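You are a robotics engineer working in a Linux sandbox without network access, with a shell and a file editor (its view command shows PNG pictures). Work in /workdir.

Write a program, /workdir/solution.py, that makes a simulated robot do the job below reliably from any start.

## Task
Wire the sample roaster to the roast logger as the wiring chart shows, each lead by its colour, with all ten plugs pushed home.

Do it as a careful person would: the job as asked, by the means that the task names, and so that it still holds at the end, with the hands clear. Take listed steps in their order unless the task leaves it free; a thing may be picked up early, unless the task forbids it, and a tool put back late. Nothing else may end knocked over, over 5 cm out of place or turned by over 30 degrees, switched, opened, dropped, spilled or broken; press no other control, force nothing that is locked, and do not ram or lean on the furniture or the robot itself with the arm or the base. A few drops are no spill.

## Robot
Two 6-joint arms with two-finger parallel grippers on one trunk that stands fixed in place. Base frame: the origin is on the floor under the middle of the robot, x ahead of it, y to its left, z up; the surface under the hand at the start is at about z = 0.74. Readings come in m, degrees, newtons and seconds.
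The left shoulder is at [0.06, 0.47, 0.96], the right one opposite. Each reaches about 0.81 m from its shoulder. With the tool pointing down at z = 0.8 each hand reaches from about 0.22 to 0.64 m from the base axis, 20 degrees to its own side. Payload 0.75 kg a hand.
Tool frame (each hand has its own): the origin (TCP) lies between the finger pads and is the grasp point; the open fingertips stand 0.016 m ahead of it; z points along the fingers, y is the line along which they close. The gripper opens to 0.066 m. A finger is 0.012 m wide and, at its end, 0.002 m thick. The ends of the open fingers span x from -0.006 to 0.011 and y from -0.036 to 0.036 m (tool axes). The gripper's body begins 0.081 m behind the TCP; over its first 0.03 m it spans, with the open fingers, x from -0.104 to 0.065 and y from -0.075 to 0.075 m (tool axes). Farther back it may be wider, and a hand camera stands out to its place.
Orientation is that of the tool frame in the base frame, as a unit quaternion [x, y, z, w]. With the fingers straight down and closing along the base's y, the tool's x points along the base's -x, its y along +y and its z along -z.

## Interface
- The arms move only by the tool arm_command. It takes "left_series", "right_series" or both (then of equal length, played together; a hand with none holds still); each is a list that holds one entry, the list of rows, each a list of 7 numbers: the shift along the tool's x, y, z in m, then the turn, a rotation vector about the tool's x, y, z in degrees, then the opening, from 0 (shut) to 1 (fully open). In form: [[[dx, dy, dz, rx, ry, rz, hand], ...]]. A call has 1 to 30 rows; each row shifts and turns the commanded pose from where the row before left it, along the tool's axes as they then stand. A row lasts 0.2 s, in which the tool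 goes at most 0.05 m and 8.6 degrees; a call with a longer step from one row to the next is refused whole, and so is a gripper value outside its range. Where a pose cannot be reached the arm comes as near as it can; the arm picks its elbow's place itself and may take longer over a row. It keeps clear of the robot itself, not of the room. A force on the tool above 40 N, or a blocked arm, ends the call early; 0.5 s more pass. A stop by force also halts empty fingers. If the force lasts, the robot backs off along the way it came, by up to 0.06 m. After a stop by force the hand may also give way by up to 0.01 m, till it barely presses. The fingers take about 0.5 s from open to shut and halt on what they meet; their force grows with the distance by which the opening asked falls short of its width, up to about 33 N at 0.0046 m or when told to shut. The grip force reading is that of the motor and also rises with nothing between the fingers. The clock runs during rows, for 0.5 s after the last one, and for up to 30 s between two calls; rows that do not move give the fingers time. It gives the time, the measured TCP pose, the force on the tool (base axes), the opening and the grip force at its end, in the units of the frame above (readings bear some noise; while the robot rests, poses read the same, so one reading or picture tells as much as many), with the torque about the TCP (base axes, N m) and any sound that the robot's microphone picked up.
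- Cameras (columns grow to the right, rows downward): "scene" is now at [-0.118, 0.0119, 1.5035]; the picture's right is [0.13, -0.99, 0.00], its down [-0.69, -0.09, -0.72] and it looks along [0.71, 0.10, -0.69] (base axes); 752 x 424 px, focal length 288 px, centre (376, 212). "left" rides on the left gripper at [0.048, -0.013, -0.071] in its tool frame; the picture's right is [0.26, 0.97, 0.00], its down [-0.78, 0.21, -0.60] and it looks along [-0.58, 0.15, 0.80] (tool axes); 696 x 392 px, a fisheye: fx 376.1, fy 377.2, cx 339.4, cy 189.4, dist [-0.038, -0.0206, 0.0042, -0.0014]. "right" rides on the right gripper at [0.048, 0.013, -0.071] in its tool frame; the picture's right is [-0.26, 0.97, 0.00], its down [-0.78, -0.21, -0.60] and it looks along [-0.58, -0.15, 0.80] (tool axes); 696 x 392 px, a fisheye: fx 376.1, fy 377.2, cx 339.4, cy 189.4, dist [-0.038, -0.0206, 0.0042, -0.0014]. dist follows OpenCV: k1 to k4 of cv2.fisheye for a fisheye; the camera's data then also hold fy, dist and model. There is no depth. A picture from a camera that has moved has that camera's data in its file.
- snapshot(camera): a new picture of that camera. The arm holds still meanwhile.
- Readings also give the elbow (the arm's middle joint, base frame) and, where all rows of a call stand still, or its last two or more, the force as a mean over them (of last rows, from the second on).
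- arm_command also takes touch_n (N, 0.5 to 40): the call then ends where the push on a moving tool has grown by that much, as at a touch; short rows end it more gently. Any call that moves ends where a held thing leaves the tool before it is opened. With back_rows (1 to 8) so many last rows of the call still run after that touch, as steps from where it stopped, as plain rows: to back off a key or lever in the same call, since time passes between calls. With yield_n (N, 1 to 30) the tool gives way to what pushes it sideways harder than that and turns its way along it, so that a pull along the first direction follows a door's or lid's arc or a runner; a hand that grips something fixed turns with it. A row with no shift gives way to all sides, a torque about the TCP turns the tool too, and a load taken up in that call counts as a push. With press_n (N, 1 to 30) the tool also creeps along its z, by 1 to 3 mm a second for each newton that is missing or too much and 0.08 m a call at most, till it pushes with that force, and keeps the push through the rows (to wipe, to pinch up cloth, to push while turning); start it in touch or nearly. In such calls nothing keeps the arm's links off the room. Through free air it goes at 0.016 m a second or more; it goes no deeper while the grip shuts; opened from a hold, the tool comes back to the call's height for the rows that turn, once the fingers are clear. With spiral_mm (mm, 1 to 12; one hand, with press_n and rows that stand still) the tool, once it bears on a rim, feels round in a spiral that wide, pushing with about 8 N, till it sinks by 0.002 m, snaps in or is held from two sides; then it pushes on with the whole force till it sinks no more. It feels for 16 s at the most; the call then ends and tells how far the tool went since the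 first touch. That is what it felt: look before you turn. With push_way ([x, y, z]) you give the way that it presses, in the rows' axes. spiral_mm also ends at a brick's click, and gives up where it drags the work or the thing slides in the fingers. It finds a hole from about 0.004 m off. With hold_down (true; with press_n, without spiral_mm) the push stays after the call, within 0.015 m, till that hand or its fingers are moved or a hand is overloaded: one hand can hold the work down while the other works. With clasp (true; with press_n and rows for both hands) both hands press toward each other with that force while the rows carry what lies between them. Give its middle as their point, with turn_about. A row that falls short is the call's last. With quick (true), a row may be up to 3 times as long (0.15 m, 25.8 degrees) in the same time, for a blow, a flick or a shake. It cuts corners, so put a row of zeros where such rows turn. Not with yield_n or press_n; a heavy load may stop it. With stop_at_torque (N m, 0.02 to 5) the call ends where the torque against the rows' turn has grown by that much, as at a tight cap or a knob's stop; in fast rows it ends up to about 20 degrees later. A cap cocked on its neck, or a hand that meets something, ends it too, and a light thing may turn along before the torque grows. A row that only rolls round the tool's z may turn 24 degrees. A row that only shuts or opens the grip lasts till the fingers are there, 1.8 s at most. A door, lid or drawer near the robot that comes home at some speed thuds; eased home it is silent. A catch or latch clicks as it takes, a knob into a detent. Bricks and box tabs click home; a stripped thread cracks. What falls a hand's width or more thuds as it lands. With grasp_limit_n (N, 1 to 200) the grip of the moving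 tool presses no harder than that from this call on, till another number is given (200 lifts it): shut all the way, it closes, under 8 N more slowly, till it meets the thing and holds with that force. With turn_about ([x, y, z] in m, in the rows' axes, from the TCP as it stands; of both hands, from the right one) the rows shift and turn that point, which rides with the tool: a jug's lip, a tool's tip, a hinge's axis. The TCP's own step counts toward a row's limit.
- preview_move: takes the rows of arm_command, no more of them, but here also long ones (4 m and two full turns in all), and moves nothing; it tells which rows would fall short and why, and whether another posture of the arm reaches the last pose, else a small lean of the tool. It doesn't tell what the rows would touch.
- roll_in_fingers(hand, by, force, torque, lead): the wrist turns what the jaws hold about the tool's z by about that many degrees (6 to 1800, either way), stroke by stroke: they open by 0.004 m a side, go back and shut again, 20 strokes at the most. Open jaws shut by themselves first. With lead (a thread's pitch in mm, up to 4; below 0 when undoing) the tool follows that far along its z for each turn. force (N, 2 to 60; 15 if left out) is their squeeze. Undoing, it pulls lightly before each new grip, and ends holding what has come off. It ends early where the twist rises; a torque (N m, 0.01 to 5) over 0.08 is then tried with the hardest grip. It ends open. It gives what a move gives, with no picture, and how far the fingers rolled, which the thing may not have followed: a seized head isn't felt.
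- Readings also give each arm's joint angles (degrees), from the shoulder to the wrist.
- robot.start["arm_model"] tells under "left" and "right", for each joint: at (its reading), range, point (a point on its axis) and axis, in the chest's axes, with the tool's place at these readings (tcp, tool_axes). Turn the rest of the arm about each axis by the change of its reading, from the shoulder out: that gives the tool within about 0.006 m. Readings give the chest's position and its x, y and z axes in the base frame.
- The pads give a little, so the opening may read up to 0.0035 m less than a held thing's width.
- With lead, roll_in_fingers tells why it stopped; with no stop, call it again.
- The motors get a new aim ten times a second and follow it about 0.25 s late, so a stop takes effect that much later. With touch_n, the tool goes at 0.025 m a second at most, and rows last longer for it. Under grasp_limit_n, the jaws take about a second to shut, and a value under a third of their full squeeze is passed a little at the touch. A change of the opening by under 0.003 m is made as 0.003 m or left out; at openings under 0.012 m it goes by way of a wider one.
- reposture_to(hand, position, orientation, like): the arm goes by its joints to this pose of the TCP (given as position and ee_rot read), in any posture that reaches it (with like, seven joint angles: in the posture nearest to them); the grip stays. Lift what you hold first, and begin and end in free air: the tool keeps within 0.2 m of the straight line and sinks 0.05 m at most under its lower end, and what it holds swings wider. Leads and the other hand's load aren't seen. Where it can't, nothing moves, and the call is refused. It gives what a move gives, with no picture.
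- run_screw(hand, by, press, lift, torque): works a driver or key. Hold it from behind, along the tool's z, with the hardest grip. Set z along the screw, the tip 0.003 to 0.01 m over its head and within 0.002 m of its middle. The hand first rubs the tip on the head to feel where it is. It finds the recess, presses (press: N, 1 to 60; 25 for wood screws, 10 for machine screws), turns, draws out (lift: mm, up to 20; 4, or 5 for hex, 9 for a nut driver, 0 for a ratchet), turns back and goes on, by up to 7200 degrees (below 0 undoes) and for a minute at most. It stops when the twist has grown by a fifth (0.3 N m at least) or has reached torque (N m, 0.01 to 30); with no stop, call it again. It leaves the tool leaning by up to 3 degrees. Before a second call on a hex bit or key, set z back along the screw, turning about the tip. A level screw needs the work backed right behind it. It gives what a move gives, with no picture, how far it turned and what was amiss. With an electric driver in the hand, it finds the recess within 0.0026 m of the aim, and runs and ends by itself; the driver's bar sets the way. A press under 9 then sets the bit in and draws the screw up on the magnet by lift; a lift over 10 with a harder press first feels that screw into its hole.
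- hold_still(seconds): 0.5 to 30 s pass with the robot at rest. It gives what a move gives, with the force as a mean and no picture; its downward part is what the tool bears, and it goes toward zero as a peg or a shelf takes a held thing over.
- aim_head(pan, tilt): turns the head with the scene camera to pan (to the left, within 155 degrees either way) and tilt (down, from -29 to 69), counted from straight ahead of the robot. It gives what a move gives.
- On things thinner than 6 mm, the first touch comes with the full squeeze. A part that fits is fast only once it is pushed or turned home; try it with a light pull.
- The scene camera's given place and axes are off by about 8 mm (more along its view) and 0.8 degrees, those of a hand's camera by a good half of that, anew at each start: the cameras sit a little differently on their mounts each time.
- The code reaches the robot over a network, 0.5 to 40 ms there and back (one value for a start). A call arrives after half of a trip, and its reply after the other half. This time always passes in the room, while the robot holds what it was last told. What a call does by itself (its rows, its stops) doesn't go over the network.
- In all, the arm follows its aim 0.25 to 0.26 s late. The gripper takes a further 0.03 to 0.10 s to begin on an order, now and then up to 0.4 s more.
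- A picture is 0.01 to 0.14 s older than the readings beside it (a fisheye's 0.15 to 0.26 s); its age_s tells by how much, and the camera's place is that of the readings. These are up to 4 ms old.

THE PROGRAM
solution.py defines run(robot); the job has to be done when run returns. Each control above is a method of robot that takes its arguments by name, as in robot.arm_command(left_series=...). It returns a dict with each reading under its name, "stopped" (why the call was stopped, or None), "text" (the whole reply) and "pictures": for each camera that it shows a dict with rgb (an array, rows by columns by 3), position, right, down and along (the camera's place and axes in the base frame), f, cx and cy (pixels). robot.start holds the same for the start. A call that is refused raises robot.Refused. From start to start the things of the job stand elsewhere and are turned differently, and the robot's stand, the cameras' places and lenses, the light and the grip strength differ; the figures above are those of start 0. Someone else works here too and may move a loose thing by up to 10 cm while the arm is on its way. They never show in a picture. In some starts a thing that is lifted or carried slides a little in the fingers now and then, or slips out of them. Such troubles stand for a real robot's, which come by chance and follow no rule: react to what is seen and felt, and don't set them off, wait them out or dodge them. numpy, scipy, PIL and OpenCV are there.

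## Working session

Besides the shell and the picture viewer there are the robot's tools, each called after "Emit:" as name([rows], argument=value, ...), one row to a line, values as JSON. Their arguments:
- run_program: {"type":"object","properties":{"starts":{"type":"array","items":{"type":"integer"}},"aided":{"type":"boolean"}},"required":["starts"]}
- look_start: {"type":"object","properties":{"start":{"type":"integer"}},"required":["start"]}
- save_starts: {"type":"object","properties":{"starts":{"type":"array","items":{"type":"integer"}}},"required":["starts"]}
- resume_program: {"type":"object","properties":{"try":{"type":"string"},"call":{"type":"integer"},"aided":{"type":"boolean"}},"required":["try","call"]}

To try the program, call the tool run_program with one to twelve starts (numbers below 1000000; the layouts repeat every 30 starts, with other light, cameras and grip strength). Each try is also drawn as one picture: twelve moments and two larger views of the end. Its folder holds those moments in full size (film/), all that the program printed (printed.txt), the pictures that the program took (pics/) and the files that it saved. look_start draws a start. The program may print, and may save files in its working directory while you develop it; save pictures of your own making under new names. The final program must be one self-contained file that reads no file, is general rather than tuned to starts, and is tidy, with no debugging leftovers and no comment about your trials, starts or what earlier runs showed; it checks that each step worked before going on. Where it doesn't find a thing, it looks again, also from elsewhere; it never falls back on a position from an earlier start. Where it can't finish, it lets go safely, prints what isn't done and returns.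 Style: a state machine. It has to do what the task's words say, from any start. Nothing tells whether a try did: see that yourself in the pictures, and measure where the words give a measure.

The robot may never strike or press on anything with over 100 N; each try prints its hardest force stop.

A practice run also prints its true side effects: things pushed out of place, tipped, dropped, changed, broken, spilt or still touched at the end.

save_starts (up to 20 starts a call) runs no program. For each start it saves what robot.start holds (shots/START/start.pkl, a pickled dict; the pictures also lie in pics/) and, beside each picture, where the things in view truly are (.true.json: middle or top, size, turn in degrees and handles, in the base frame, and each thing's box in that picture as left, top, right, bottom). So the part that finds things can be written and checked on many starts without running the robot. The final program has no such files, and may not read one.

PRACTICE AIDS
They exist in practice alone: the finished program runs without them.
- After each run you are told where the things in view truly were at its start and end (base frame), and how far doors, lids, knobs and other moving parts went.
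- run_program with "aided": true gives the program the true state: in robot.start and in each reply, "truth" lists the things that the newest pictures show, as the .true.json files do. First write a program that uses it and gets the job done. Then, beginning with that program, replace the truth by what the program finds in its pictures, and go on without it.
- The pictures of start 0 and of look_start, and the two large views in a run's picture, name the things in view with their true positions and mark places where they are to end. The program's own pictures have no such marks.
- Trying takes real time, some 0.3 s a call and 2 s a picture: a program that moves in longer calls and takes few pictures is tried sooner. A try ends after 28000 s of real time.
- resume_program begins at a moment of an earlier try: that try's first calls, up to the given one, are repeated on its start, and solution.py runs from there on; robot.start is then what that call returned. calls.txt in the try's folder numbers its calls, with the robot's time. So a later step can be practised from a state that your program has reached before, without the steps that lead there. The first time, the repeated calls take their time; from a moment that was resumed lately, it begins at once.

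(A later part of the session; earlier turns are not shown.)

```bash
cd /workdir && cat src/p1_base.py src/p2_arm.py
```

```text
"""Wire the sample roaster to the roast logger as the wiring chart shows."""

import functools
import itertools
from dataclasses import dataclass, field

import cv2
import numpy as np
from scipy import ndimage
from scipy.optimize import least_squares, linear_sum_assignment
from scipy.spatial.transform import Rotation

MM = 1e-3
DEG = np.pi / 180
UP = np.array([0.0, 0.0, 1.0])
TABLE_Z = 0.74


# ---------------------------------------------------------------- geometry

def turn(vector):
    """Rotation matrix of a rotation vector in radians."""
    return cv2.Rodrigues(np.array(vector, float))[0]


def turn_vector(matrix):
    return Rotation.from_matrix(matrix).as_rotvec()


def unit(v):
    return v / np.maximum(np.linalg.norm(v, axis=-1, keepdims=True), 1e-12)


def orthonormal(matrix):
    u, _, vt = np.linalg.svd(matrix)
    return u @ vt


def wrap(angle):
    return (angle + np.pi) % (2 * np.pi) - np.pi


class Pose:
    """A rigid frame: axes R (columns) and origin p."""

    def __init__(self, R=None, p=(0, 0, 0)):
        self.R = np.eye(3) if R is None else R
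        self.p = np.array(p, float)

    def __matmul__(self, other):
        return Pose(self.R @ other.R, self(other.p))

    def __call__(self, points):
        return np.asarray(points) @ self.R.T + self.p

    def inv(self):
        return Pose(self.R.T, -self.R.T @ self.p)

    def shifted(self, shift):
        return Pose(self.R, self.p + shift)

    def toward(self, other, part):
        return Pose(turn(part * turn_vector(other.R @ self.R.T)) @ self.R, self.p + part * (other.p - self.p))

    def gap(self, other):
        """Distance and angle to another pose."""
        return np.linalg.norm(other.p - self.p), np.linalg.norm(turn_vector(other.R @ self.R.T))

    @property
    def yaw(self):
        return np.arctan2(self.R[1, 0], self.R[0, 0])

    @property
    def roll(self):
        return np.arctan2(self.R[2, 1], self.R[2, 2])


def level(p, yaw=0.0):
    return Pose(turn(UP * yaw), p)


def hand_axes(yaw, tilt, lean=0.0):
    """Fingers down, swung forward by tilt along the heading yaw and leant about that heading."""
    return turn(UP * yaw) @ turn([lean, 0, 0]) @ turn([0, -tilt, 0]) @ np.diag([-1.0, 1.0, -1.0])


def sample(image, pixels, outside=0.0):
    pixels = pixels.astype(np.float32)
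    return cv2.remap(image, pixels[..., 0], pixels[..., 1], cv2.INTER_LINEAR,
                     borderMode=cv2.BORDER_CONSTANT, borderValue=(outside,) * 4)


class Picture:
    """A camera picture with its lens model and the camera's stated pose."""

    def __init__(self, data):
        self.rgb = np.asarray(data["rgb"], np.float32)
        self.pose = Pose(orthonormal(np.array([data["right"], data["down"], data["along"]], float).T),
                         data["position"])
        self.focal = np.array([data["f"], data.get("fy", data["f"])])
        self.centre = np.array([data["cx"], data["cy"]])
        self.dist = data.get("dist")

    def _stretch(self, angle):
        k, a = self.dist, angle * angle
        return 1 + a * (k[0] + a * (k[1] + a * (k[2] + a * k[3])))

    def pixels(self, points):
        """Pixels of points given in the camera's frame."""
        if self.dist is None:
            return points[..., :2] / points[..., 2:] * self.focal + self.centre
        radius = np.maximum(np.linalg.norm(points[..., :2], axis=-1, keepdims=True), 1e-12)
        angle = np.arctan2(radius, points[..., 2:])
        return points[..., :2] / radius * angle * self._stretch(np.minimum(angle, 1.3)) * self.focal + self.centre

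    def project(self, eye, points):
        return self.pixels((np.asarray(points) - eye.p) @ eye.R)

    def rays(self, pixels):
        flat = (np.asarray(pixels, float) - self.centre) / self.focal
        if self.dist is None:
            return unit(np.concatenate([flat, np.ones_like(flat[..., :1])], -1))
        angle = radius = np.linalg.norm(flat, axis=-1, keepdims=True)
        for _ in range(8):
            angle = radius / self._stretch(np.minimum(angle, 1.3))
        return np.concatenate([unit(flat) * np.sin(angle), np.cos(angle)], -1)

    def on_level(self, eye, pixels, height):
        rays = self.rays(pixels) @ eye.R.T
        return eye.p + rays * (height - eye.p[2]) / rays[..., 2:]

    def holds(self, pixels, margin=2):
        size = np.array(self.rgb.shape[1::-1])
        return np.all((pixels > margin) & (pixels < size - 1 - margin), axis=-1)


# ---------------------------------------------------------------- arms

JOINTS = [0, 1, 3, 4, 5, 6]
DEAD_BAND = np.array([0.15, 0.85, 0.45, 0.25, 0.28, 0.22]) * DEG
STIFFNESS = np.array([2.3, 2.3, 2.3, 0.8, 0.8, 0.8]) / DEG
FULL_OPENING = 0.066
PADS = Pose(p=[2.9 * MM, 0, 1.6 * MM])  # the hand's frame, on the fingers' middle line, in the tool's


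class Trouble(Exception):
    """A step did not come off."""


class Chain:
    """Kinematics of one arm, as its motors read it."""

    def __init__(self, model, chest):
        self.at = np.radians(model["at"])[JOINTS]
        self.limits = np.radians(model["range"])[JOINTS]
        self.points = chest(np.array(model["point"])[JOINTS])
        self.axes = unit(np.array(model["axis"])[JOINTS]) @ chest.R.T
        self.tcp = chest @ Pose(orthonormal(np.array(model["tool_axes"]).T), model["tcp"])

    def _links(self, q):
        R, p, axes, points = np.eye(3), np.zeros(3), [], []
        for axis, point, angle in zip(self.axes, self.points, q - self.at):
            axes.append(R @ axis)
            points.append(R @ point + p)
            R = R @ turn(axis * angle)
            p = points[-1] - R @ point
        return Pose(R, p) @ self.tcp, np.array(axes), np.array(points)

    def forward(self, q):
        return self._links(q)[0]

    def jacobian(self, q):
        pose, axes, points = self._links(q)
        return pose, np.vstack([np.cross(axes, pose.p - points).T, axes.T])

    def inverse(self, goal, q):
        """Joint angles near q for a pose, or None."""
        for _ in range(30):
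            pose, J = self.jacobian(q)
            error = np.r_[goal.p - pose.p, turn_vector(goal.R @ pose.R.T)]
            if np.abs(error).max() < 2e-5:
                return q
            step = np.linalg.solve(J.T @ J + 1e-6 * np.eye(6), J.T @ error)
            q = q + step * min(1, 0.4 / np.abs(step).max())
        return None

    def posture(self, goal):
        """Joint angles for a pose with the elbow up and the wrist bent downward, or None."""
        wrist = goal(self.tcp.inv()(self.points[4]))
        reach = wrist - self.points[0]
        q = np.array([np.arctan2(reach[1], reach[0]) * self.axes[0, 2], 0.3, 1.5, 0, 0, 0])
        for _ in range(12):
            pose, axes, points = self._links(q)
            if np.linalg.norm(wrist - points[4]) < 1e-4:
                frame = np.array([axes[3], axes[4], np.cross(axes[3], axes[4])]).T
                q[3:] = Rotation.from_matrix(frame.T @ goal.R @ pose.R.T @ frame).as_euler("XYX")
                return self.inverse(goal, q * [1, 1, 1, 1, 1, np.sign(axes[3] @ axes[5])])
            q[:3] += np.clip(np.linalg.solve(np.cross(axes[:3], points[4] - points[:3]).T, wrist - points[4]), -0.5, 0.5)
        return None


class Arm:
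    """Moves the true fingers: corrects the joints' zero errors and takes up their friction."""

    def __init__(self, robot, side):
        self.robot, self.side = robot, side
        self.sign = 1 if side == "left" else -1
        start = robot.start
        self.chain = Chain(start["arm_model"][side], Pose(np.array(start["chest axes"]).T, start["chest position"]))
        self.opening, self.held, self.snapped = FULL_OPENING, None, False
        self.read(start)
        self.aim = self.q.copy()
        self.slack = np.zeros(6)
        self.zero = np.zeros(6)
        self.stated_mount = self.chain.forward(self.q).inv() @ Picture(start["pictures"][side]).pose
        self.mount = self.stated_mount
        self.light = None

    def read(self, reply):
        self.reply = reply
        rough = np.radians(reply[self.side + "_joint angles"])[JOINTS]
        pose = Pose(Rotation.from_quat(reply[self.side + "_ee_rot"]).as_matrix(), reply[self.side + "_position"])
        fine = self.chain.inverse(pose, rough)
        self.q = fine if fine is not None and np.abs(fine - rough).max() < DEG else rough
        self.width = reply[self.side + "_grip_width"]
        self.force = np.array(reply[self.side + "_wrist_force"])
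        self.snapped |= "snap" in reply["text"].partition("heard:")[2]

    def eye(self, q=None):
        return self.chain.forward((self.q if q is None else q) + self.zero) @ self.mount

    def hand(self, q=None):
        return self.chain.forward((self.q if q is None else q) + self.zero) @ PADS

    @property
    def eye_in_hand(self):
        return PADS.inv() @ self.mount

    def solve(self, hand, near=None):
        """Motor angles that put the fingers at a pose, or None."""
        goal = hand @ PADS.inv()
        q = self.chain.posture(goal) if near is None else self.chain.inverse(goal, near + self.zero)
        return None if q is None or self.leeway(q - self.zero) < 0 else q - self.zero

    def leeway(self, q):
        """How far a posture is from the joints' limits, a stretched elbow and a straight wrist."""
        if q is None:
            return -np.inf
        limits = self.chain.limits
        return min(np.min(q - limits[:, 0]) - 2 * DEG, np.min(limits[:, 1] - q) - 2 * DEG,
                   (q[2] - 24 * DEG) / 2, (q[4] - 8 * DEG) / 2)

    def plan(self, poses, start=None, step=0.03):
        """Joint path along straight lines through the poses, or None."""
        q = self.q if start is None else start
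        here, path = self.hand(q), []
        for goal in poses:
            distance, angle = here.gap(goal)
            count = int(max(1, np.ceil(distance / step), np.ceil(angle / (7 * DEG))))
            for k in range(1, count + 1):
                nxt = self.solve(here.toward(goal, k / count), q)
                if nxt is None or np.abs(nxt - q).max() > 30 * DEG:
                    return None
                q = nxt
                path.append(q)
            here = goal
        return path

    def sweep(self, start, end, step):
        """Joint path that turns the joints evenly from one posture to another."""
        count = int(max(self.hand(start).gap(self.hand(end))[0] / step, np.abs(end - start).max() / (7 * DEG))) + 1
        return list(np.linspace(start, end, count + 1)[1:])

    def _rows(self, aims):
        rows, here = [], self.chain.forward(self.aim)
        for aim in aims:
            goal = self.chain.forward(aim)
            distance, angle = here.gap(goal)
            count = int(max(1, np.ceil(distance / 0.048), np.ceil(angle / (8.4 * DEG))))
            for nxt in [here.toward(goal, k / count) for k in range(1, count + 1)]:
                step = here.inv() @ nxt
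                rows.append([*step.p, *turn_vector(step.R) / DEG])
                here = nxt
        return rows

    def send(self, rows, **options):
        grip = self.opening / FULL_OPENING
        rows = [[float(v) for v in row] + [grip] for row in rows]
        for k in range(0, len(rows), 30):
            self.read(self.robot.arm_command(**{self.side + "_series": [rows[k:k + 30]]}, **options))
            if self.reply["stopped"]:
                break
        return self.reply["stopped"]

    def command(self, aims, rest=1, **options):
        """Give the motors these aims in turn; returns why the call was stopped, if it was."""
        before, lead = self.q, self.aim - self.slack
        stopped = self.send(self._rows(aims) + [np.zeros(6)] * rest, **options)
        self.aim = aims[-1]
        self.slack = np.clip(self.aim - lead - (self.q - before), -DEAD_BAND, DEAD_BAND)
        if stopped or "short by" in self.reply["text"]:
            self.resync()
        return stopped

    def resync(self):
        self.aim, self.slack = self.q.copy(), np.zeros(6)

    def follow(self, path, **options):
        """Run along a joint path, leading each joint by its friction."""
        bias, slack, last, aims = self.aim - self.slack - self.q, self.slack, self.q, []
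        for q in path:
            moves = np.abs(q - last) > 0.07 * DEG
            slack = np.where(moves, np.sign(q - last) * DEAD_BAND, slack)
            last = np.where(moves, q, last)
            aims.append(last + slack + bias)
        return self.command(aims, **options)

    def run(self, path, rest=1):
        if path is None:
            raise Trouble(f"the {self.side} arm has no way there")
        stopped = self.follow(path, rest=rest)
        if stopped:
            raise Trouble(f"the {self.side} arm was stopped: {stopped}")

    def go(self, *poses, step=0.03, rest=1):
        self.run(self.plan(poses, step=step), rest)

    def go_first(self, *poses, step=0.03, rest=2):
        """Go to the first of these poses that can be reached in a straight line."""
        self.run(next(filter(None, (self.plan([pose], step=step) for pose in poses)), None), rest)

    def nudge(self, point, shift, twist=(0, 0, 0), force=(0, 0, 0)):
        """A small step about a point, with more force there; returns why it was stopped, if it was."""
        pose, J = self.chain.jacobian(self.q + self.zero)
        lever = point - pose.p
        step = np.linalg.solve(J, np.r_[shift - np.cross(twist, lever), twist])
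        return self.command([self.aim + step + J.T @ np.r_[force, np.cross(lever, force)] / STIFFNESS])

    def creep(self, goal, tip, end, step, touch, lag=2.5 * MM):
        """Move a frame in the hand along the x axis of a goal frame, steering it on to that line.

        Even steps one way keep the joints sliding, which holds the line best. Ends at x = end, at a stop
        or where, beyond x = touch, the hand falls behind; returns the tip's frame in the goal's.
        """
        behind, off = 0.0, goal.inv() @ self.hand() @ tip
        for _ in range(int(1.3 * (end - off.p[0]) / step) + 6):
            if off.p[0] > end - 0.4 * step or behind > (lag if off.p[0] > touch else 8 * MM):
                break
            twist = turn_vector(off.R) * -0.4 * (off.p[0] < min(end - 2 * step, touch) - 3 * step)
            if self.nudge(goal(off.p), goal.R @ [step, *(-0.55 * off.p[1:])], goal.R @ twist):
                return goal.inv() @ self.hand() @ tip
            before, off = off, goal.inv() @ self.hand() @ tip
            behind = max(0.0, behind + 0.8 * step - (off.p[0] - before.p[0]))
        return off

    def relax(self):
        """Take the push off the fingers."""
        self.command([self.q], rest=2)
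        self.resync()

    def set_opening(self, opening, rest=4):
        self.opening = opening
        return self.send([np.zeros(6)] * rest)

    def look(self):
        return Picture(self.robot.snapshot(camera=self.side)["pictures"][self.side])
```

```bash
cd /workdir && cat src/p3_sight.py src/p4_things.py
```

```text
# ---------------------------------------------------------------- colours and outlines

# Colours as multiples of the bench's grey, and the hues (degrees) that count as them.
SHADES = {"yellow": (2.3, 2.0, 0.85), "green": (0.77, 1.55, 1.03), "red": (2.0, 0.78, 0.72),
          "blue": (0.75, 1.2, 2.0), "white": (2.2, 2.2, 2.2), "roaster": (0.32, 0.63, 0.57)}
HUES = {"red": (-35, 24), "yellow": (28, 95), "green": (100, 178), "blue": (188, 265), "roaster": (140, 200)}


def chroma(rgb):
    return rgb @ np.array([1, np.exp(2j * np.pi / 3), np.exp(-2j * np.pi / 3)], np.complex64)


class Light:
    """The bench's grey at some of its points in a picture, and the multiple of it at which the camera burns out."""

    def __init__(self, picture, eye, points):
        pixels = picture.project(eye, points).reshape(1, -1, 2)
        self.grey = np.median(sample(picture.rgb, pixels)[picture.holds(pixels)], axis=0) + 1
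        brightest = np.percentile(cv2.blur(picture.rgb, (3, 3)).max(-1), 99.9)
        self.ceiling = max(min(brightest, 250) / self.grey.max(), 1.25)

    def tint(self, rgb, colour):
        """How strongly pixels show a colour: about 1 at full, 0 on the bench."""
        balanced, shade = np.minimum(rgb / self.grey, self.ceiling), np.minimum(SHADES[colour], self.ceiling)
        seen, pale = chroma(balanced), balanced.min(-1) - 1
        if colour == "white":
            shown = (pale - np.maximum(np.abs(seen) - 0.35, 0)) / (shade[0] - 1)
        else:
            low, high = np.radians(HUES[colour])
            inside = (high - low) / 2 - np.abs(wrap(np.angle(seen) - (low + high) / 2))
            strength = np.maximum(np.abs(seen) - (0.3 * np.maximum(pale, 0) if colour == "blue" else 0), 0)
            shown = strength / abs(chroma(shade)) * np.clip(inside / (12 * DEG), 0, 1)
        return shown.astype(np.float32)


def rounded_box(half, radius):
    quarter = np.linspace(0, np.pi / 2, 4)
    corner = np.array([[np.sin(a), np.cos(a) * np.cos(b), np.cos(a) * np.sin(b)] for a in quarter for b in quarter])
    corner = np.array(half) - radius + radius * corner
    return np.concatenate([corner * signs for signs in itertools.product((-1, 1), repeat=3)])


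def rod(*rings):
    """A round body along x, given by (x, radius) pairs."""
    angles = np.arange(36) * np.pi / 18
    return np.array([[x, radius * np.cos(a), radius * np.sin(a)] for x, radius in rings for a in angles])


def hull(pixels):
    return cv2.convexHull(pixels.astype(np.float32))


def depth_inside(polygon, pixels):
    return np.array([cv2.pointPolygonTest(polygon, (float(u), float(v)), True) for u, v in pixels])


def outline(picture, eye, body, spacing=2.5):
    """Points of a convex body on its outline in the picture, with the outward normals there."""
    pixels = picture.project(eye, body)
    order = cv2.convexHull(pixels.astype(np.float32), returnPoints=False)[:, 0]
    order = np.r_[order, order[0]]
    sides = np.diff(pixels[order], axis=0)
    run = np.r_[0, np.cumsum(np.linalg.norm(sides, axis=1))]
    at = np.arange(0, run[-1], max(spacing, run[-1] / 200))
    points = np.stack([np.interp(at, run, column) for column in body[order].T], 1)
    normals = unit(sides[np.searchsorted(run, at, "right") - 1] @ [[0, -1], [1, 0]])
    outward = np.sum(normals * (picture.project(eye, points) - pixels.mean(0)), 1)
    return points, normals * np.sign(outward)[:, None]


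def falling_edges(field, pixels, normals, reach):
    """Along each normal: the offset and the size of the field's steepest fall."""
    steps = np.arange(-reach - 2, reach + 2.1, 0.5)
    values = sample(field, pixels[:, None] + steps[:, None] * normals[:, None], np.nan)
    fall = np.nan_to_num(values[:, :-4] - values[:, 4:], nan=-1.0)
    fall = ndimage.gaussian_filter1d(fall, 1.0, axis=1)
    best = np.clip((fall * (1 - 0.3 * (steps[2:-2] / reach) ** 2)).argmax(1), 1, fall.shape[1] - 2)
    before, peak, after = (fall[np.arange(len(best)), best + k] for k in (-1, 0, 1))
    fine = np.clip(0.5 * (before - after) / np.minimum(before - 2 * peak + after, -1e-6), -1, 1)
    return steps[best + 2] + 0.5 * fine, peak


def fit_outline(picture, field, bodies, eye_of, spread, reaches, covers=(), least=0.08):
    """Fit the view of convex bodies to a field that is high inside them.

    eye_of(x) is the camera's pose in the bodies' frame, spread the prior spread of x, covers the
    outlines of whatever hides them. Returns x and the share of the outline that was found.
    """
    x, share = np.zeros(len(spread)), 0.0
    for reach in reaches:
        eye, parts = eye_of(x), []
        hulls = [hull(picture.project(eye, body)) for body in bodies]
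        for k, body in enumerate(bodies):
            points, normals = outline(picture, eye, body)
            pixels = picture.project(eye, points)
            free = picture.holds(pixels, 4)
            for polygon in [*covers, *hulls[:k], *hulls[k + 1:]]:
                free &= depth_inside(polygon, pixels + normals) < -1.5
            parts.append((points[free], pixels[free], normals[free]))
        points, pixels, normals = map(np.concatenate, zip(*parts))
        if len(points) < 12:
            return x, 0.0
        offsets, falls = falling_edges(field, pixels, normals, reach)
        weights = np.clip(falls / least - 0.5, 0, 1)
        found = pixels + offsets[:, None] * normals
        scale = max(reach / 4, 0.6)

        def misses(x):
            return np.sum((picture.project(eye_of(x), points) - found) * normals, 1)

        for _ in range(4):
            miss = misses(x)
            J = np.stack([(misses(x + 1e-5 * step) - miss) / 1e-5 for step in np.eye(len(x))], 1)
            w = weights / (1 + (miss / scale) ** 2) / (3 * scale) ** 2
            x = x - np.linalg.solve(J.T @ (J * w[:, None]) + np.diag(spread ** -2.0), J.T @ (w * miss) + x / spread ** 2)
        share = np.mean((weights > 0.5) & (np.abs(misses(x)) < 1.2))
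    return x, share
# ---------------------------------------------------------------- the things of the job

DEVICES = ("roaster", "logger")
COLOURS = ("yellow", "green", "white", "blue", "red")
PIN_LENGTH = {"yellow": 14 * MM, "green": 14 * MM, "white": 14 * MM, "blue": 10 * MM, "red": 10 * MM}

# A device's frame is at its middle socket with x into the face; a plug's is in its body with x along the pin.
SOCKET_Z = TABLE_Z + 42.5 * MM
SOCKET_PLACES = np.array([[0, y * MM, 0] for y in (100, 50, 0, -50, -100)])
DISC_RADIUS = 9 * MM
FACE_HALF_WIDTH = 132.5 * MM
PLUG_Z = TABLE_Z + 7 * MM
PLUG_NOSE = 14 * MM
PLUG_WIDTH = 14 * MM
PLUG = [rounded_box([PLUG_NOSE, 7 * MM, 7 * MM], 2.9 * MM), rod((-PLUG_NOSE, 4.05 * MM), (-24.5 * MM, 2.7 * MM))]
CORD_STUB = rod((-24 * MM, 2.1 * MM), (-42 * MM, 2.1 * MM))
FINGER_END = np.array([[5.6, 0, 16.3], [-5.6, 0, 16.3], [12.5, 4, -40], [-12.5, 1, -40], [16.5, 25, -40],
                       [-16.5, 25, -40]]) * MM
FINGER_ROOT = np.array(list(itertools.product((-35, 13), (12, 42), (-39, -80)))) * MM
AHEAD_OF_PLUG = 38 * MM * np.array([[np.cos(a), np.sin(a), 0] for a in np.arange(-45, 46, 3) * DEG])


def grid(xs, ys, zs):
    return np.squeeze(np.stack(np.meshgrid(xs, ys, zs, indexing="ij"), -1))


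def finger_covers(arm, picture):
    """The outlines of the fingers' parts in their own camera's picture, the end on the camera's side first."""
    covers = []
    for part, side in itertools.product((FINGER_END, FINGER_ROOT), (-arm.sign, arm.sign)):
        corners = (part + [0, arm.width / 2 + 0.3 * MM, 0]) * [1, side, 1]
        edges = np.concatenate([np.linspace(a, b, 8) for a, b in itertools.combinations(corners, 2)])
        covers.append(hull(picture.project(arm.eye_in_hand, edges)))
    return covers


def open_bench(picture, eye, points, room, covers=()):
    """Which points on the bench a camera sees past the devices and the covers."""
    mask = np.ones(picture.rgb.shape[:2], np.uint8)
    for cover in covers:
        cv2.fillConvexPoly(mask, np.round(cover).astype(np.int32), 0)
    free = sample(mask, picture.project(eye, points)) > 0
    for height in np.arange(0, 0.09, 0.02):
        above = points + (eye.p - points) * height / (eye.p[2] - points[..., 2:])
        for frame in room.frames.values():
            local = frame.inv()(above)
            free &= (local[..., 0] < 0) | (np.abs(local[..., 1]) > FACE_HALF_WIDTH + 4 * MM)
    return free


def peaks(score, apart, least):
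    """Indices of the local maxima above least, the highest first."""
    tops = np.argwhere((score == cv2.dilate(score, np.ones((apart, apart), np.uint8))) & (score > least))
    kept = []
    for top in sorted(map(tuple, tops), key=lambda top: -score[top]):
        if all(np.hypot(*np.subtract(top, other)) > apart / 2 for other in kept):
            kept.append(top)
    return kept


def face_tint(rgb, light, device):
    """1 where pixels have the colour of a device's front."""
    if device == "logger":
        return np.clip(2.5 * light.tint(rgb, "white"), 0, 1)
    return np.clip(2.5 * light.tint(rgb, device), 0, 1) * (rgb[..., 0] < 0.8 * light.grey[0])


def find_devices(picture):
    """Rough frames of the roaster and the logger, which stand side by side, from their fronts' feet; or None."""
    cell = 3 * MM
    points = grid(np.arange(0.3, 0.85, cell), np.arange(-0.7, 0.7, cell), TABLE_Z)
    top = sample(picture.rgb, picture.project(picture.pose, points))
    light = Light(picture, picture.pose, grid(np.arange(0.25, 0.5, 0.01), np.arange(-0.3, 0.3, 0.01), TABLE_Z))
    deep, wide, _ = np.moveaxis(grid(np.arange(-20, 21) * cell, np.abs(np.arange(-52, 53)) * cell, 0), -1, 0)
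    inside = (wide < FACE_HALF_WIDTH) & (deep >= 0) & (deep < 50 * MM)
    before = (wide < FACE_HALF_WIDTH) & (deep < 0) & (deep > -40 * MM)
    beside = (wide > FACE_HALF_WIDTH) & (deep >= 0) & (deep < 25 * MM)
    kernel = inside / inside.sum() - 1.5 * before / before.sum() - 0.5 * beside / beside.sum()
    places, allowed = {}, True
    for name in DEVICES:
        score = cv2.filter2D(face_tint(top, light, name), -1, kernel) * allowed
        if score.max() < 0.1:
            return None
        places[name] = np.r_[points.reshape(-1, 3)[score.argmax(), :2], SOCKET_Z]
        off = np.abs(points - places[name])
        allowed = (off[..., 0] < 0.06) & (off[..., 1] > 2 * FACE_HALF_WIDTH) & (off[..., 1] < 0.5)
    along = places["roaster"] - places["logger"]
    return {name: level(place, -np.arctan(along[0] / along[1])) for name, place in places.items()}


def plug_fields(picture, light, colour):
    """Fields that are high on a plug: its colour alone, then with the glare that may wash that out."""
    shown = light.tint(picture.rgb, colour)
    return [shown] if colour == "white" else [shown, shown + np.maximum(light.tint(picture.rgb, "white"), 0)]


def colour_of(picture, eye, light, plug, covers):
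    """The colour of a plug, from its whole outline and from its back, on which no glare falls."""
    shown = dict.fromkeys(COLOURS, 0.0)
    for part, hidden in ((PLUG[0] * 0.9, []), (PLUG[0] * [0, 0.9, 0.9] - [PLUG_NOSE, 0, 0], [PLUG[1]])):
        mask = np.zeros(picture.rgb.shape[:2], np.uint8)
        for k, polygon in enumerate([hull(picture.project(eye, plug(body))) for body in [part, *hidden]] + covers):
            cv2.fillConvexPoly(mask, np.round(polygon).astype(np.int32), int(k == 0))
        for colour in COLOURS:
            shown[colour] = max(shown[colour], light.tint(picture.rgb[mask > 0], colour).sum() / (mask.sum() + 5))
    shown["white"] = 0.19
    return max(shown, key=shown.get)


def spot_plugs(picture, eye, shown, points, free):
    """Plugs lying on the free part of a grid of points: (score, frame), the likeliest first."""
    cell = points[1, 0, 0] - points[0, 0, 0]
    top = np.clip(1.5 * sample(shown, picture.project(eye, points)), 0, 1)
    size = int(round(6 * MM / cell)) * 2 + 1
    reach, shift = int(45 * MM / cell), int(9 * MM / cell)
    padded, soft, found = np.pad(top, reach + shift, "edge"), cv2.blur(top, (3, 3)), []
    blobs = (cv2.blur(top, (size, size)) - cv2.blur(top, (4 * size, 4 * size))) * free
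    for row, column in peaks(blobs, int(30 * MM / cell) | 1, 0.25)[:8]:
        window = padded[row:row + 2 * (reach + shift) + 1, column:column + 2 * (reach + shift) + 1]
        middle, fits = points[row, column], []
        for yaw in np.arange(0, 360, 5) * DEG:
            frame, masks = level([*middle[:2], PLUG_Z], yaw), []
            for body in (*PLUG, CORD_STUB):
                rays = frame(body) - eye.p
                flat = eye.p + rays * (middle[2] - eye.p[2]) / rays[:, 2:] - middle
                corners = np.round(hull(flat[:, 1::-1] / cell + reach) * 16).astype(np.int32)
                masks.append(cv2.fillConvexPoly(np.zeros((2 * reach + 1,) * 2, np.uint8), corners, 1, shift=4) > 0)
            body, tail = masks[0], (masks[1] | masks[2]) & ~masks[0]
            rim = (cv2.dilate(body.astype(np.uint8), np.ones((size, size))) > 0) & ~body & ~tail
            kernel = 0.75 * body / body.sum() + 0.25 * tail / max(tail.sum(), 1) - rim / rim.sum()
            score = cv2.matchTemplate(window, kernel.astype(np.float32), cv2.TM_CCORR)
            frame = frame.shifted([*(np.array(np.unravel_index(score.argmax(), score.shape)) - shift) * cell, 0])
            ahead = sample(soft, (frame(AHEAD_OF_PLUG) - points[0, 0])[None, :, 1::-1] / cell)
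            fits.append((float(score.max() - 0.3 * ahead.max()), frame))
        found.append(max(fits, key=lambda fit: fit[0]))
    return sorted(found, key=lambda item: -item[0])


def fit_plug(picture, eye, shown, guess, spread, covers, reaches, roll=0.0):
    """A plug's frame near a guess that is rolled about the pin, and the share of its outline that was found."""
    def moved(x):
        return guess @ Pose(turn(x[3:]) @ turn([roll, 0, 0]), x[:3])

    cord = hull(picture.project(eye, guess(rod((-23 * MM, 3.5 * MM), (-40 * MM, 5 * MM)))))
    x, share = fit_outline(picture, shown, PLUG, lambda x: moved(x).inv() @ eye,
                           np.array(spread) * [MM, MM, MM, DEG, DEG, DEG], reaches, [*covers, cord])
    return moved(x), share


def disc_field(picture, device):
    """High on a socket's disc, low on the front round it."""
    red = np.log(cv2.GaussianBlur(picture.rgb[..., 0], (0, 0), 0.6) + 12)
    return red if device == "roaster" else -red


def spot_discs(picture, eye, device):
    """Socket discs in the plane of a device's front; eye is in the device's frame."""
    points = grid(0, np.arange(-0.2, 0.2, MM), np.arange(-0.1, 0.1, MM))
    front = sample(disc_field(picture, device), picture.project(eye, points))
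    score = np.zeros_like(front)
    for radius in DISC_RADIUS / MM * np.array([0.78, 0.88, 1, 1.13, 1.28]):
        steps = np.arange(-int(1.45 * radius), int(1.45 * radius) + 1)
        distance = np.hypot(steps[:, None], steps)
        ring = ((distance < steps[-1] + 0.3) & (distance > 0.45 * radius)).astype(np.float32)
        disc = np.clip(radius - distance + 0.5, 0, 1)
        disc = (disc - np.average(disc, weights=ring)) * ring
        spread = cv2.filter2D(front ** 2, -1, ring) - cv2.filter2D(front, -1, ring) ** 2 / ring.sum()
        match = cv2.filter2D(front, -1, disc / np.linalg.norm(disc))
        score = np.maximum(score, match / np.sqrt(np.maximum(spread, 0) + ring.sum() * 0.03 ** 2))
    return [points[top] for top in peaks(score.astype(np.float32), 21, 0.7)]


def fit_disc(picture, eye, device, place, covers=(), reaches=(4, 3, 2), spread=3 * MM):
    """The pixel of a disc's middle near a place, and the share of its rim that was found."""
    ray = unit(place - eye.p)
    across = np.linalg.svd(ray[None])[2]

    def eye_of(x):
        return eye.shifted(-place - x @ across)

    x, share = fit_outline(picture, disc_field(picture, device), [rod((0, DISC_RADIUS))], eye_of,
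                           np.array([0.2 * np.linalg.norm(place - eye.p), spread, spread]), reaches, covers)
    return picture.project(eye_of(x), np.zeros(3)), share


def whole_row(discs):
    """Five of the discs that stand evenly in a row, from left to right, or None."""
    for first, last in itertools.permutations(discs, 2):
        if 0.15 < first[1] - last[1] < 0.28 and abs(first[2] - last[2]) < 0.06:
            gaps = np.linalg.norm(np.linspace(first, last, 5)[:, None] - np.array(discs), axis=-1)
            if gaps.min(1).max() < 9 * MM:
                return [discs[k] for k in gaps.argmin(1)]
    return None


def sight_sockets(picture, eye, device, doubt):
    """{index: pixel} of the sockets in view. With no bound for the eye's error, all five must show."""
    discs = spot_discs(picture, eye, device)
    if doubt is None:
        pairs = enumerate(whole_row(discs) or [])
    else:
        pairs = [(k, disc) for k, place in enumerate(SOCKET_PLACES) for disc in discs
                 if np.linalg.norm(disc - place) < doubt]
    fits = {k: fit_disc(picture, eye, device, disc) for k, disc in pairs}
    return {k: pixel for k, (pixel, share) in fits.items() if share > 0.7}


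# ---------------------------------------------------------------- keeping clear

def mirrored(*points):
    return np.array([[x, y * a, z] for x, y, z in points for a in (-1, 1)]) * MM


HAND_BODY = np.concatenate([
    mirrored(*[(x, y, z) for x in (-20, 20) for y in (15, 35, 55, 76) for z in (-81, -105)]),
    mirrored((64, 28, -72), (64, 0, -72), (45, 28, -70), (64, 28, -100)),
    mirrored(*[(x, y, z) for x, z in ((-75, -110), (-108, -104), (-108, -135), (-70, -150)) for y in (8, 25)]),
    mirrored(*[(x, 35, z) for x in (-35, 35) for z in (-130, -170, -215)])])
FINGER_BULK = mirrored(*[(side * np.interp(-z, (-16, 5, 28, 50), (6, 10, 15, 20)),
                          np.interp(-z, (-16, 5, 28, 50), (2, 11, 20, 27)), z)
                         for z in (16, 6, -5, -16, -28, -39, -50, -70) for side in (-1, 0, 1)])
HELD_BULK = np.array([[28, 0, 0], [14, 7, 0], [14, -7, 0], [0, 0, -7], [-24, 0, 0]]) * MM
BLOCKS = {"platform": [((-300, -620, 0), (182, 620, 834))],
          "roaster": [((0, -134, -42), (220, 134, 44)), ((28, -75, 44), (220, 95, 300)),
                      ((110, -134, 44), (220, 0, 300))],
          "logger": [((0, -134, -42), (115, 134, 44)), ((115, -165, -42), (220, 165, 330))],
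          "plug": [((-42, -8, -8), (0, 8, 8))]}
# Turns of the waist, shoulder and elbow that take a hand up and back.
DETOURS = np.array([[0, 0, 0], [0, -3, 3], [0, -6, 12], [0, -12, 6], [0, -22, 22], [15, -12, 20], [-15, -12, 20]]) * DEG


@dataclass(eq=False)
class End:
    """One end of a lead and the socket that it belongs in."""
    colour: str
    device: str
    socket: int
    seated: bool = False  # its pin is in the socket
    roll: float = 0.0
    snapped: bool = False  # it was heard to latch
    home: bool = False  # it was checked and found pushed home
    gap: float = None  # how far from the front it showed when it was freshly pushed home
    pushes: int = 0
    tries: int = 0

    def judge(self, gap):
        """Tell from the gap that shows before the front whether the plug is home, and whether it is still latched."""
        if self.gap is None and gap < (2.2 if self.snapped else 0.7) * MM:
            self.gap, self.snapped = gap, True
        self.home = self.gap is not None and gap < self.gap + 1.3 * MM
        self.snapped &= gap < (self.gap or 0) + 3 * MM

    def __str__(self):
        return f"the {self.colour} plug for socket {self.socket + 1} of the {self.device}"


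@dataclass
class Room:
    """Where the devices stand and which plugs stick out of them."""
    frames: dict
    ends: list = field(default_factory=list)

    @property
    def middle(self):
        return np.mean([frame.p for frame in self.frames.values()], 0)

    def socket(self, end):
        return self.frames[end.device] @ Pose(p=SOCKET_PLACES[end.socket])

    def without(self, end):
        return Room(self.frames, [other for other in self.ends if other is not end])

    def seated_plugs(self):
        return [self.socket(end) @ Pose(p=[-PLUG_NOSE, 0, 0]) for end in self.ends if end.seated]

    def clearance(self, hand, opening, held=None):
        """The least distance from a hand and its plug to the devices, the seated plugs and the robot's platform."""
        fingers = FINGER_BULK + np.sign(FINGER_BULK) * [0, max(opening, PLUG_WIDTH) / 2, 0]
        points = hand(np.concatenate([HAND_BODY, fingers] + ([] if held is None else [held(HELD_BULK)])))
        least = points[:len(HAND_BODY), 2].min() - TABLE_Z
        plugs = [("plug", self.socket(end)) for end in self.ends if end.seated]
        for name, frame in [("platform", Pose()), *self.frames.items(), *plugs]:
            local = frame.inv()(points)
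            for low, high in np.array(BLOCKS[name]) * MM:
                outside = np.maximum(low - local, local - high)
                gaps = np.linalg.norm(np.maximum(outside, 0), axis=1) + np.minimum(outside.max(1), 0)
                least = min(least, gaps.min())
        return least


def route(arm, goal, room, step=0.04):
    """The shortest clear joint path to a pose, by way of up to two places higher up or farther back; or None."""
    def clearance(hand):
        return room.clearance(hand, arm.opening, arm.held)

    @functools.cache
    def leg(a, b):
        path = arm.sweep(postures[a], postures[b], step)
        return all(hand.p[2] > floor and clearance(hand) > keep for hand in map(arm.hand, path)) and path

    def length(way):
        return np.linalg.norm(np.diff(postures[list(way)], axis=0) * [3, 3, 3, 1, 1, 1], axis=1).sum() + 0.1 * len(way)

    here, ends = arm.hand(), [arm.q, arm.solve(goal)]
    if ends[1] is None:
        return None
    keep = min(20 * MM, clearance(here) - 3 * MM, clearance(goal) - 3 * MM)
    floor = min(here.p[2], goal.p[2], TABLE_Z + 0.1) - 8 * MM
    vias = [np.r_[a[:3] + detour, b[3:]] for detour in DETOURS for a, b in itertools.product(ends, repeat=2)]
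    postures = np.array(ends + [q for q in vias if arm.leeway(q) > 0])
    ways = [(0, *way, 1) for count in range(3) for way in itertools.permutations(range(2, len(postures)), count)]
    for way in sorted(ways, key=length):
        pairs = list(zip(way, way[1:]))
        if all(leg(*pair) for pair in sorted(pairs, key=min)):
            return [q for pair in pairs for q in leg(*pair)]
    return None


def travel(arm, goal, room, rest=2, step=0.04):
    arm.run(route(arm, goal, room, step), rest)


def viewpoint(arm, point, axes, distance, angle):
    """The hand's pose from which a point shows midway between the fingers, at an angle ahead of their direction.

    At less than about 22 degrees it shows clear of the fingertips.
    """
    eye = arm.eye_in_hand.p
    return Pose(axes, point - axes @ (eye + distance * np.array([-np.sin(angle), -eye[1] / 0.11, np.cos(angle)])))


def look_at(arm, room, point, axes, distance=0.2, angle=19 * DEG):
    """A picture of a point from a hand camera, with the hand turned as near to these axes as it can be."""
    reach = point - arm.chain.points[0]
    easy = Pose(hand_axes(np.arctan2(reach[1], reach[0]), 15 * DEG))
    for farther, part in itertools.product((1, 1.25), (0, 0.25, 0.5, 0.75, 1)):
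        hand = viewpoint(arm, point, Pose(axes).toward(easy, part).R, farther * distance, angle)
        if arm.leeway(arm.solve(hand)) > 2 * DEG and room.clearance(hand, arm.opening) > 10 * MM:
            path = route(arm, hand, room)
            if path:
                arm.run(path, rest=2)
                return arm.look()
    raise Trouble(f"the {arm.side} hand cannot look there")
```

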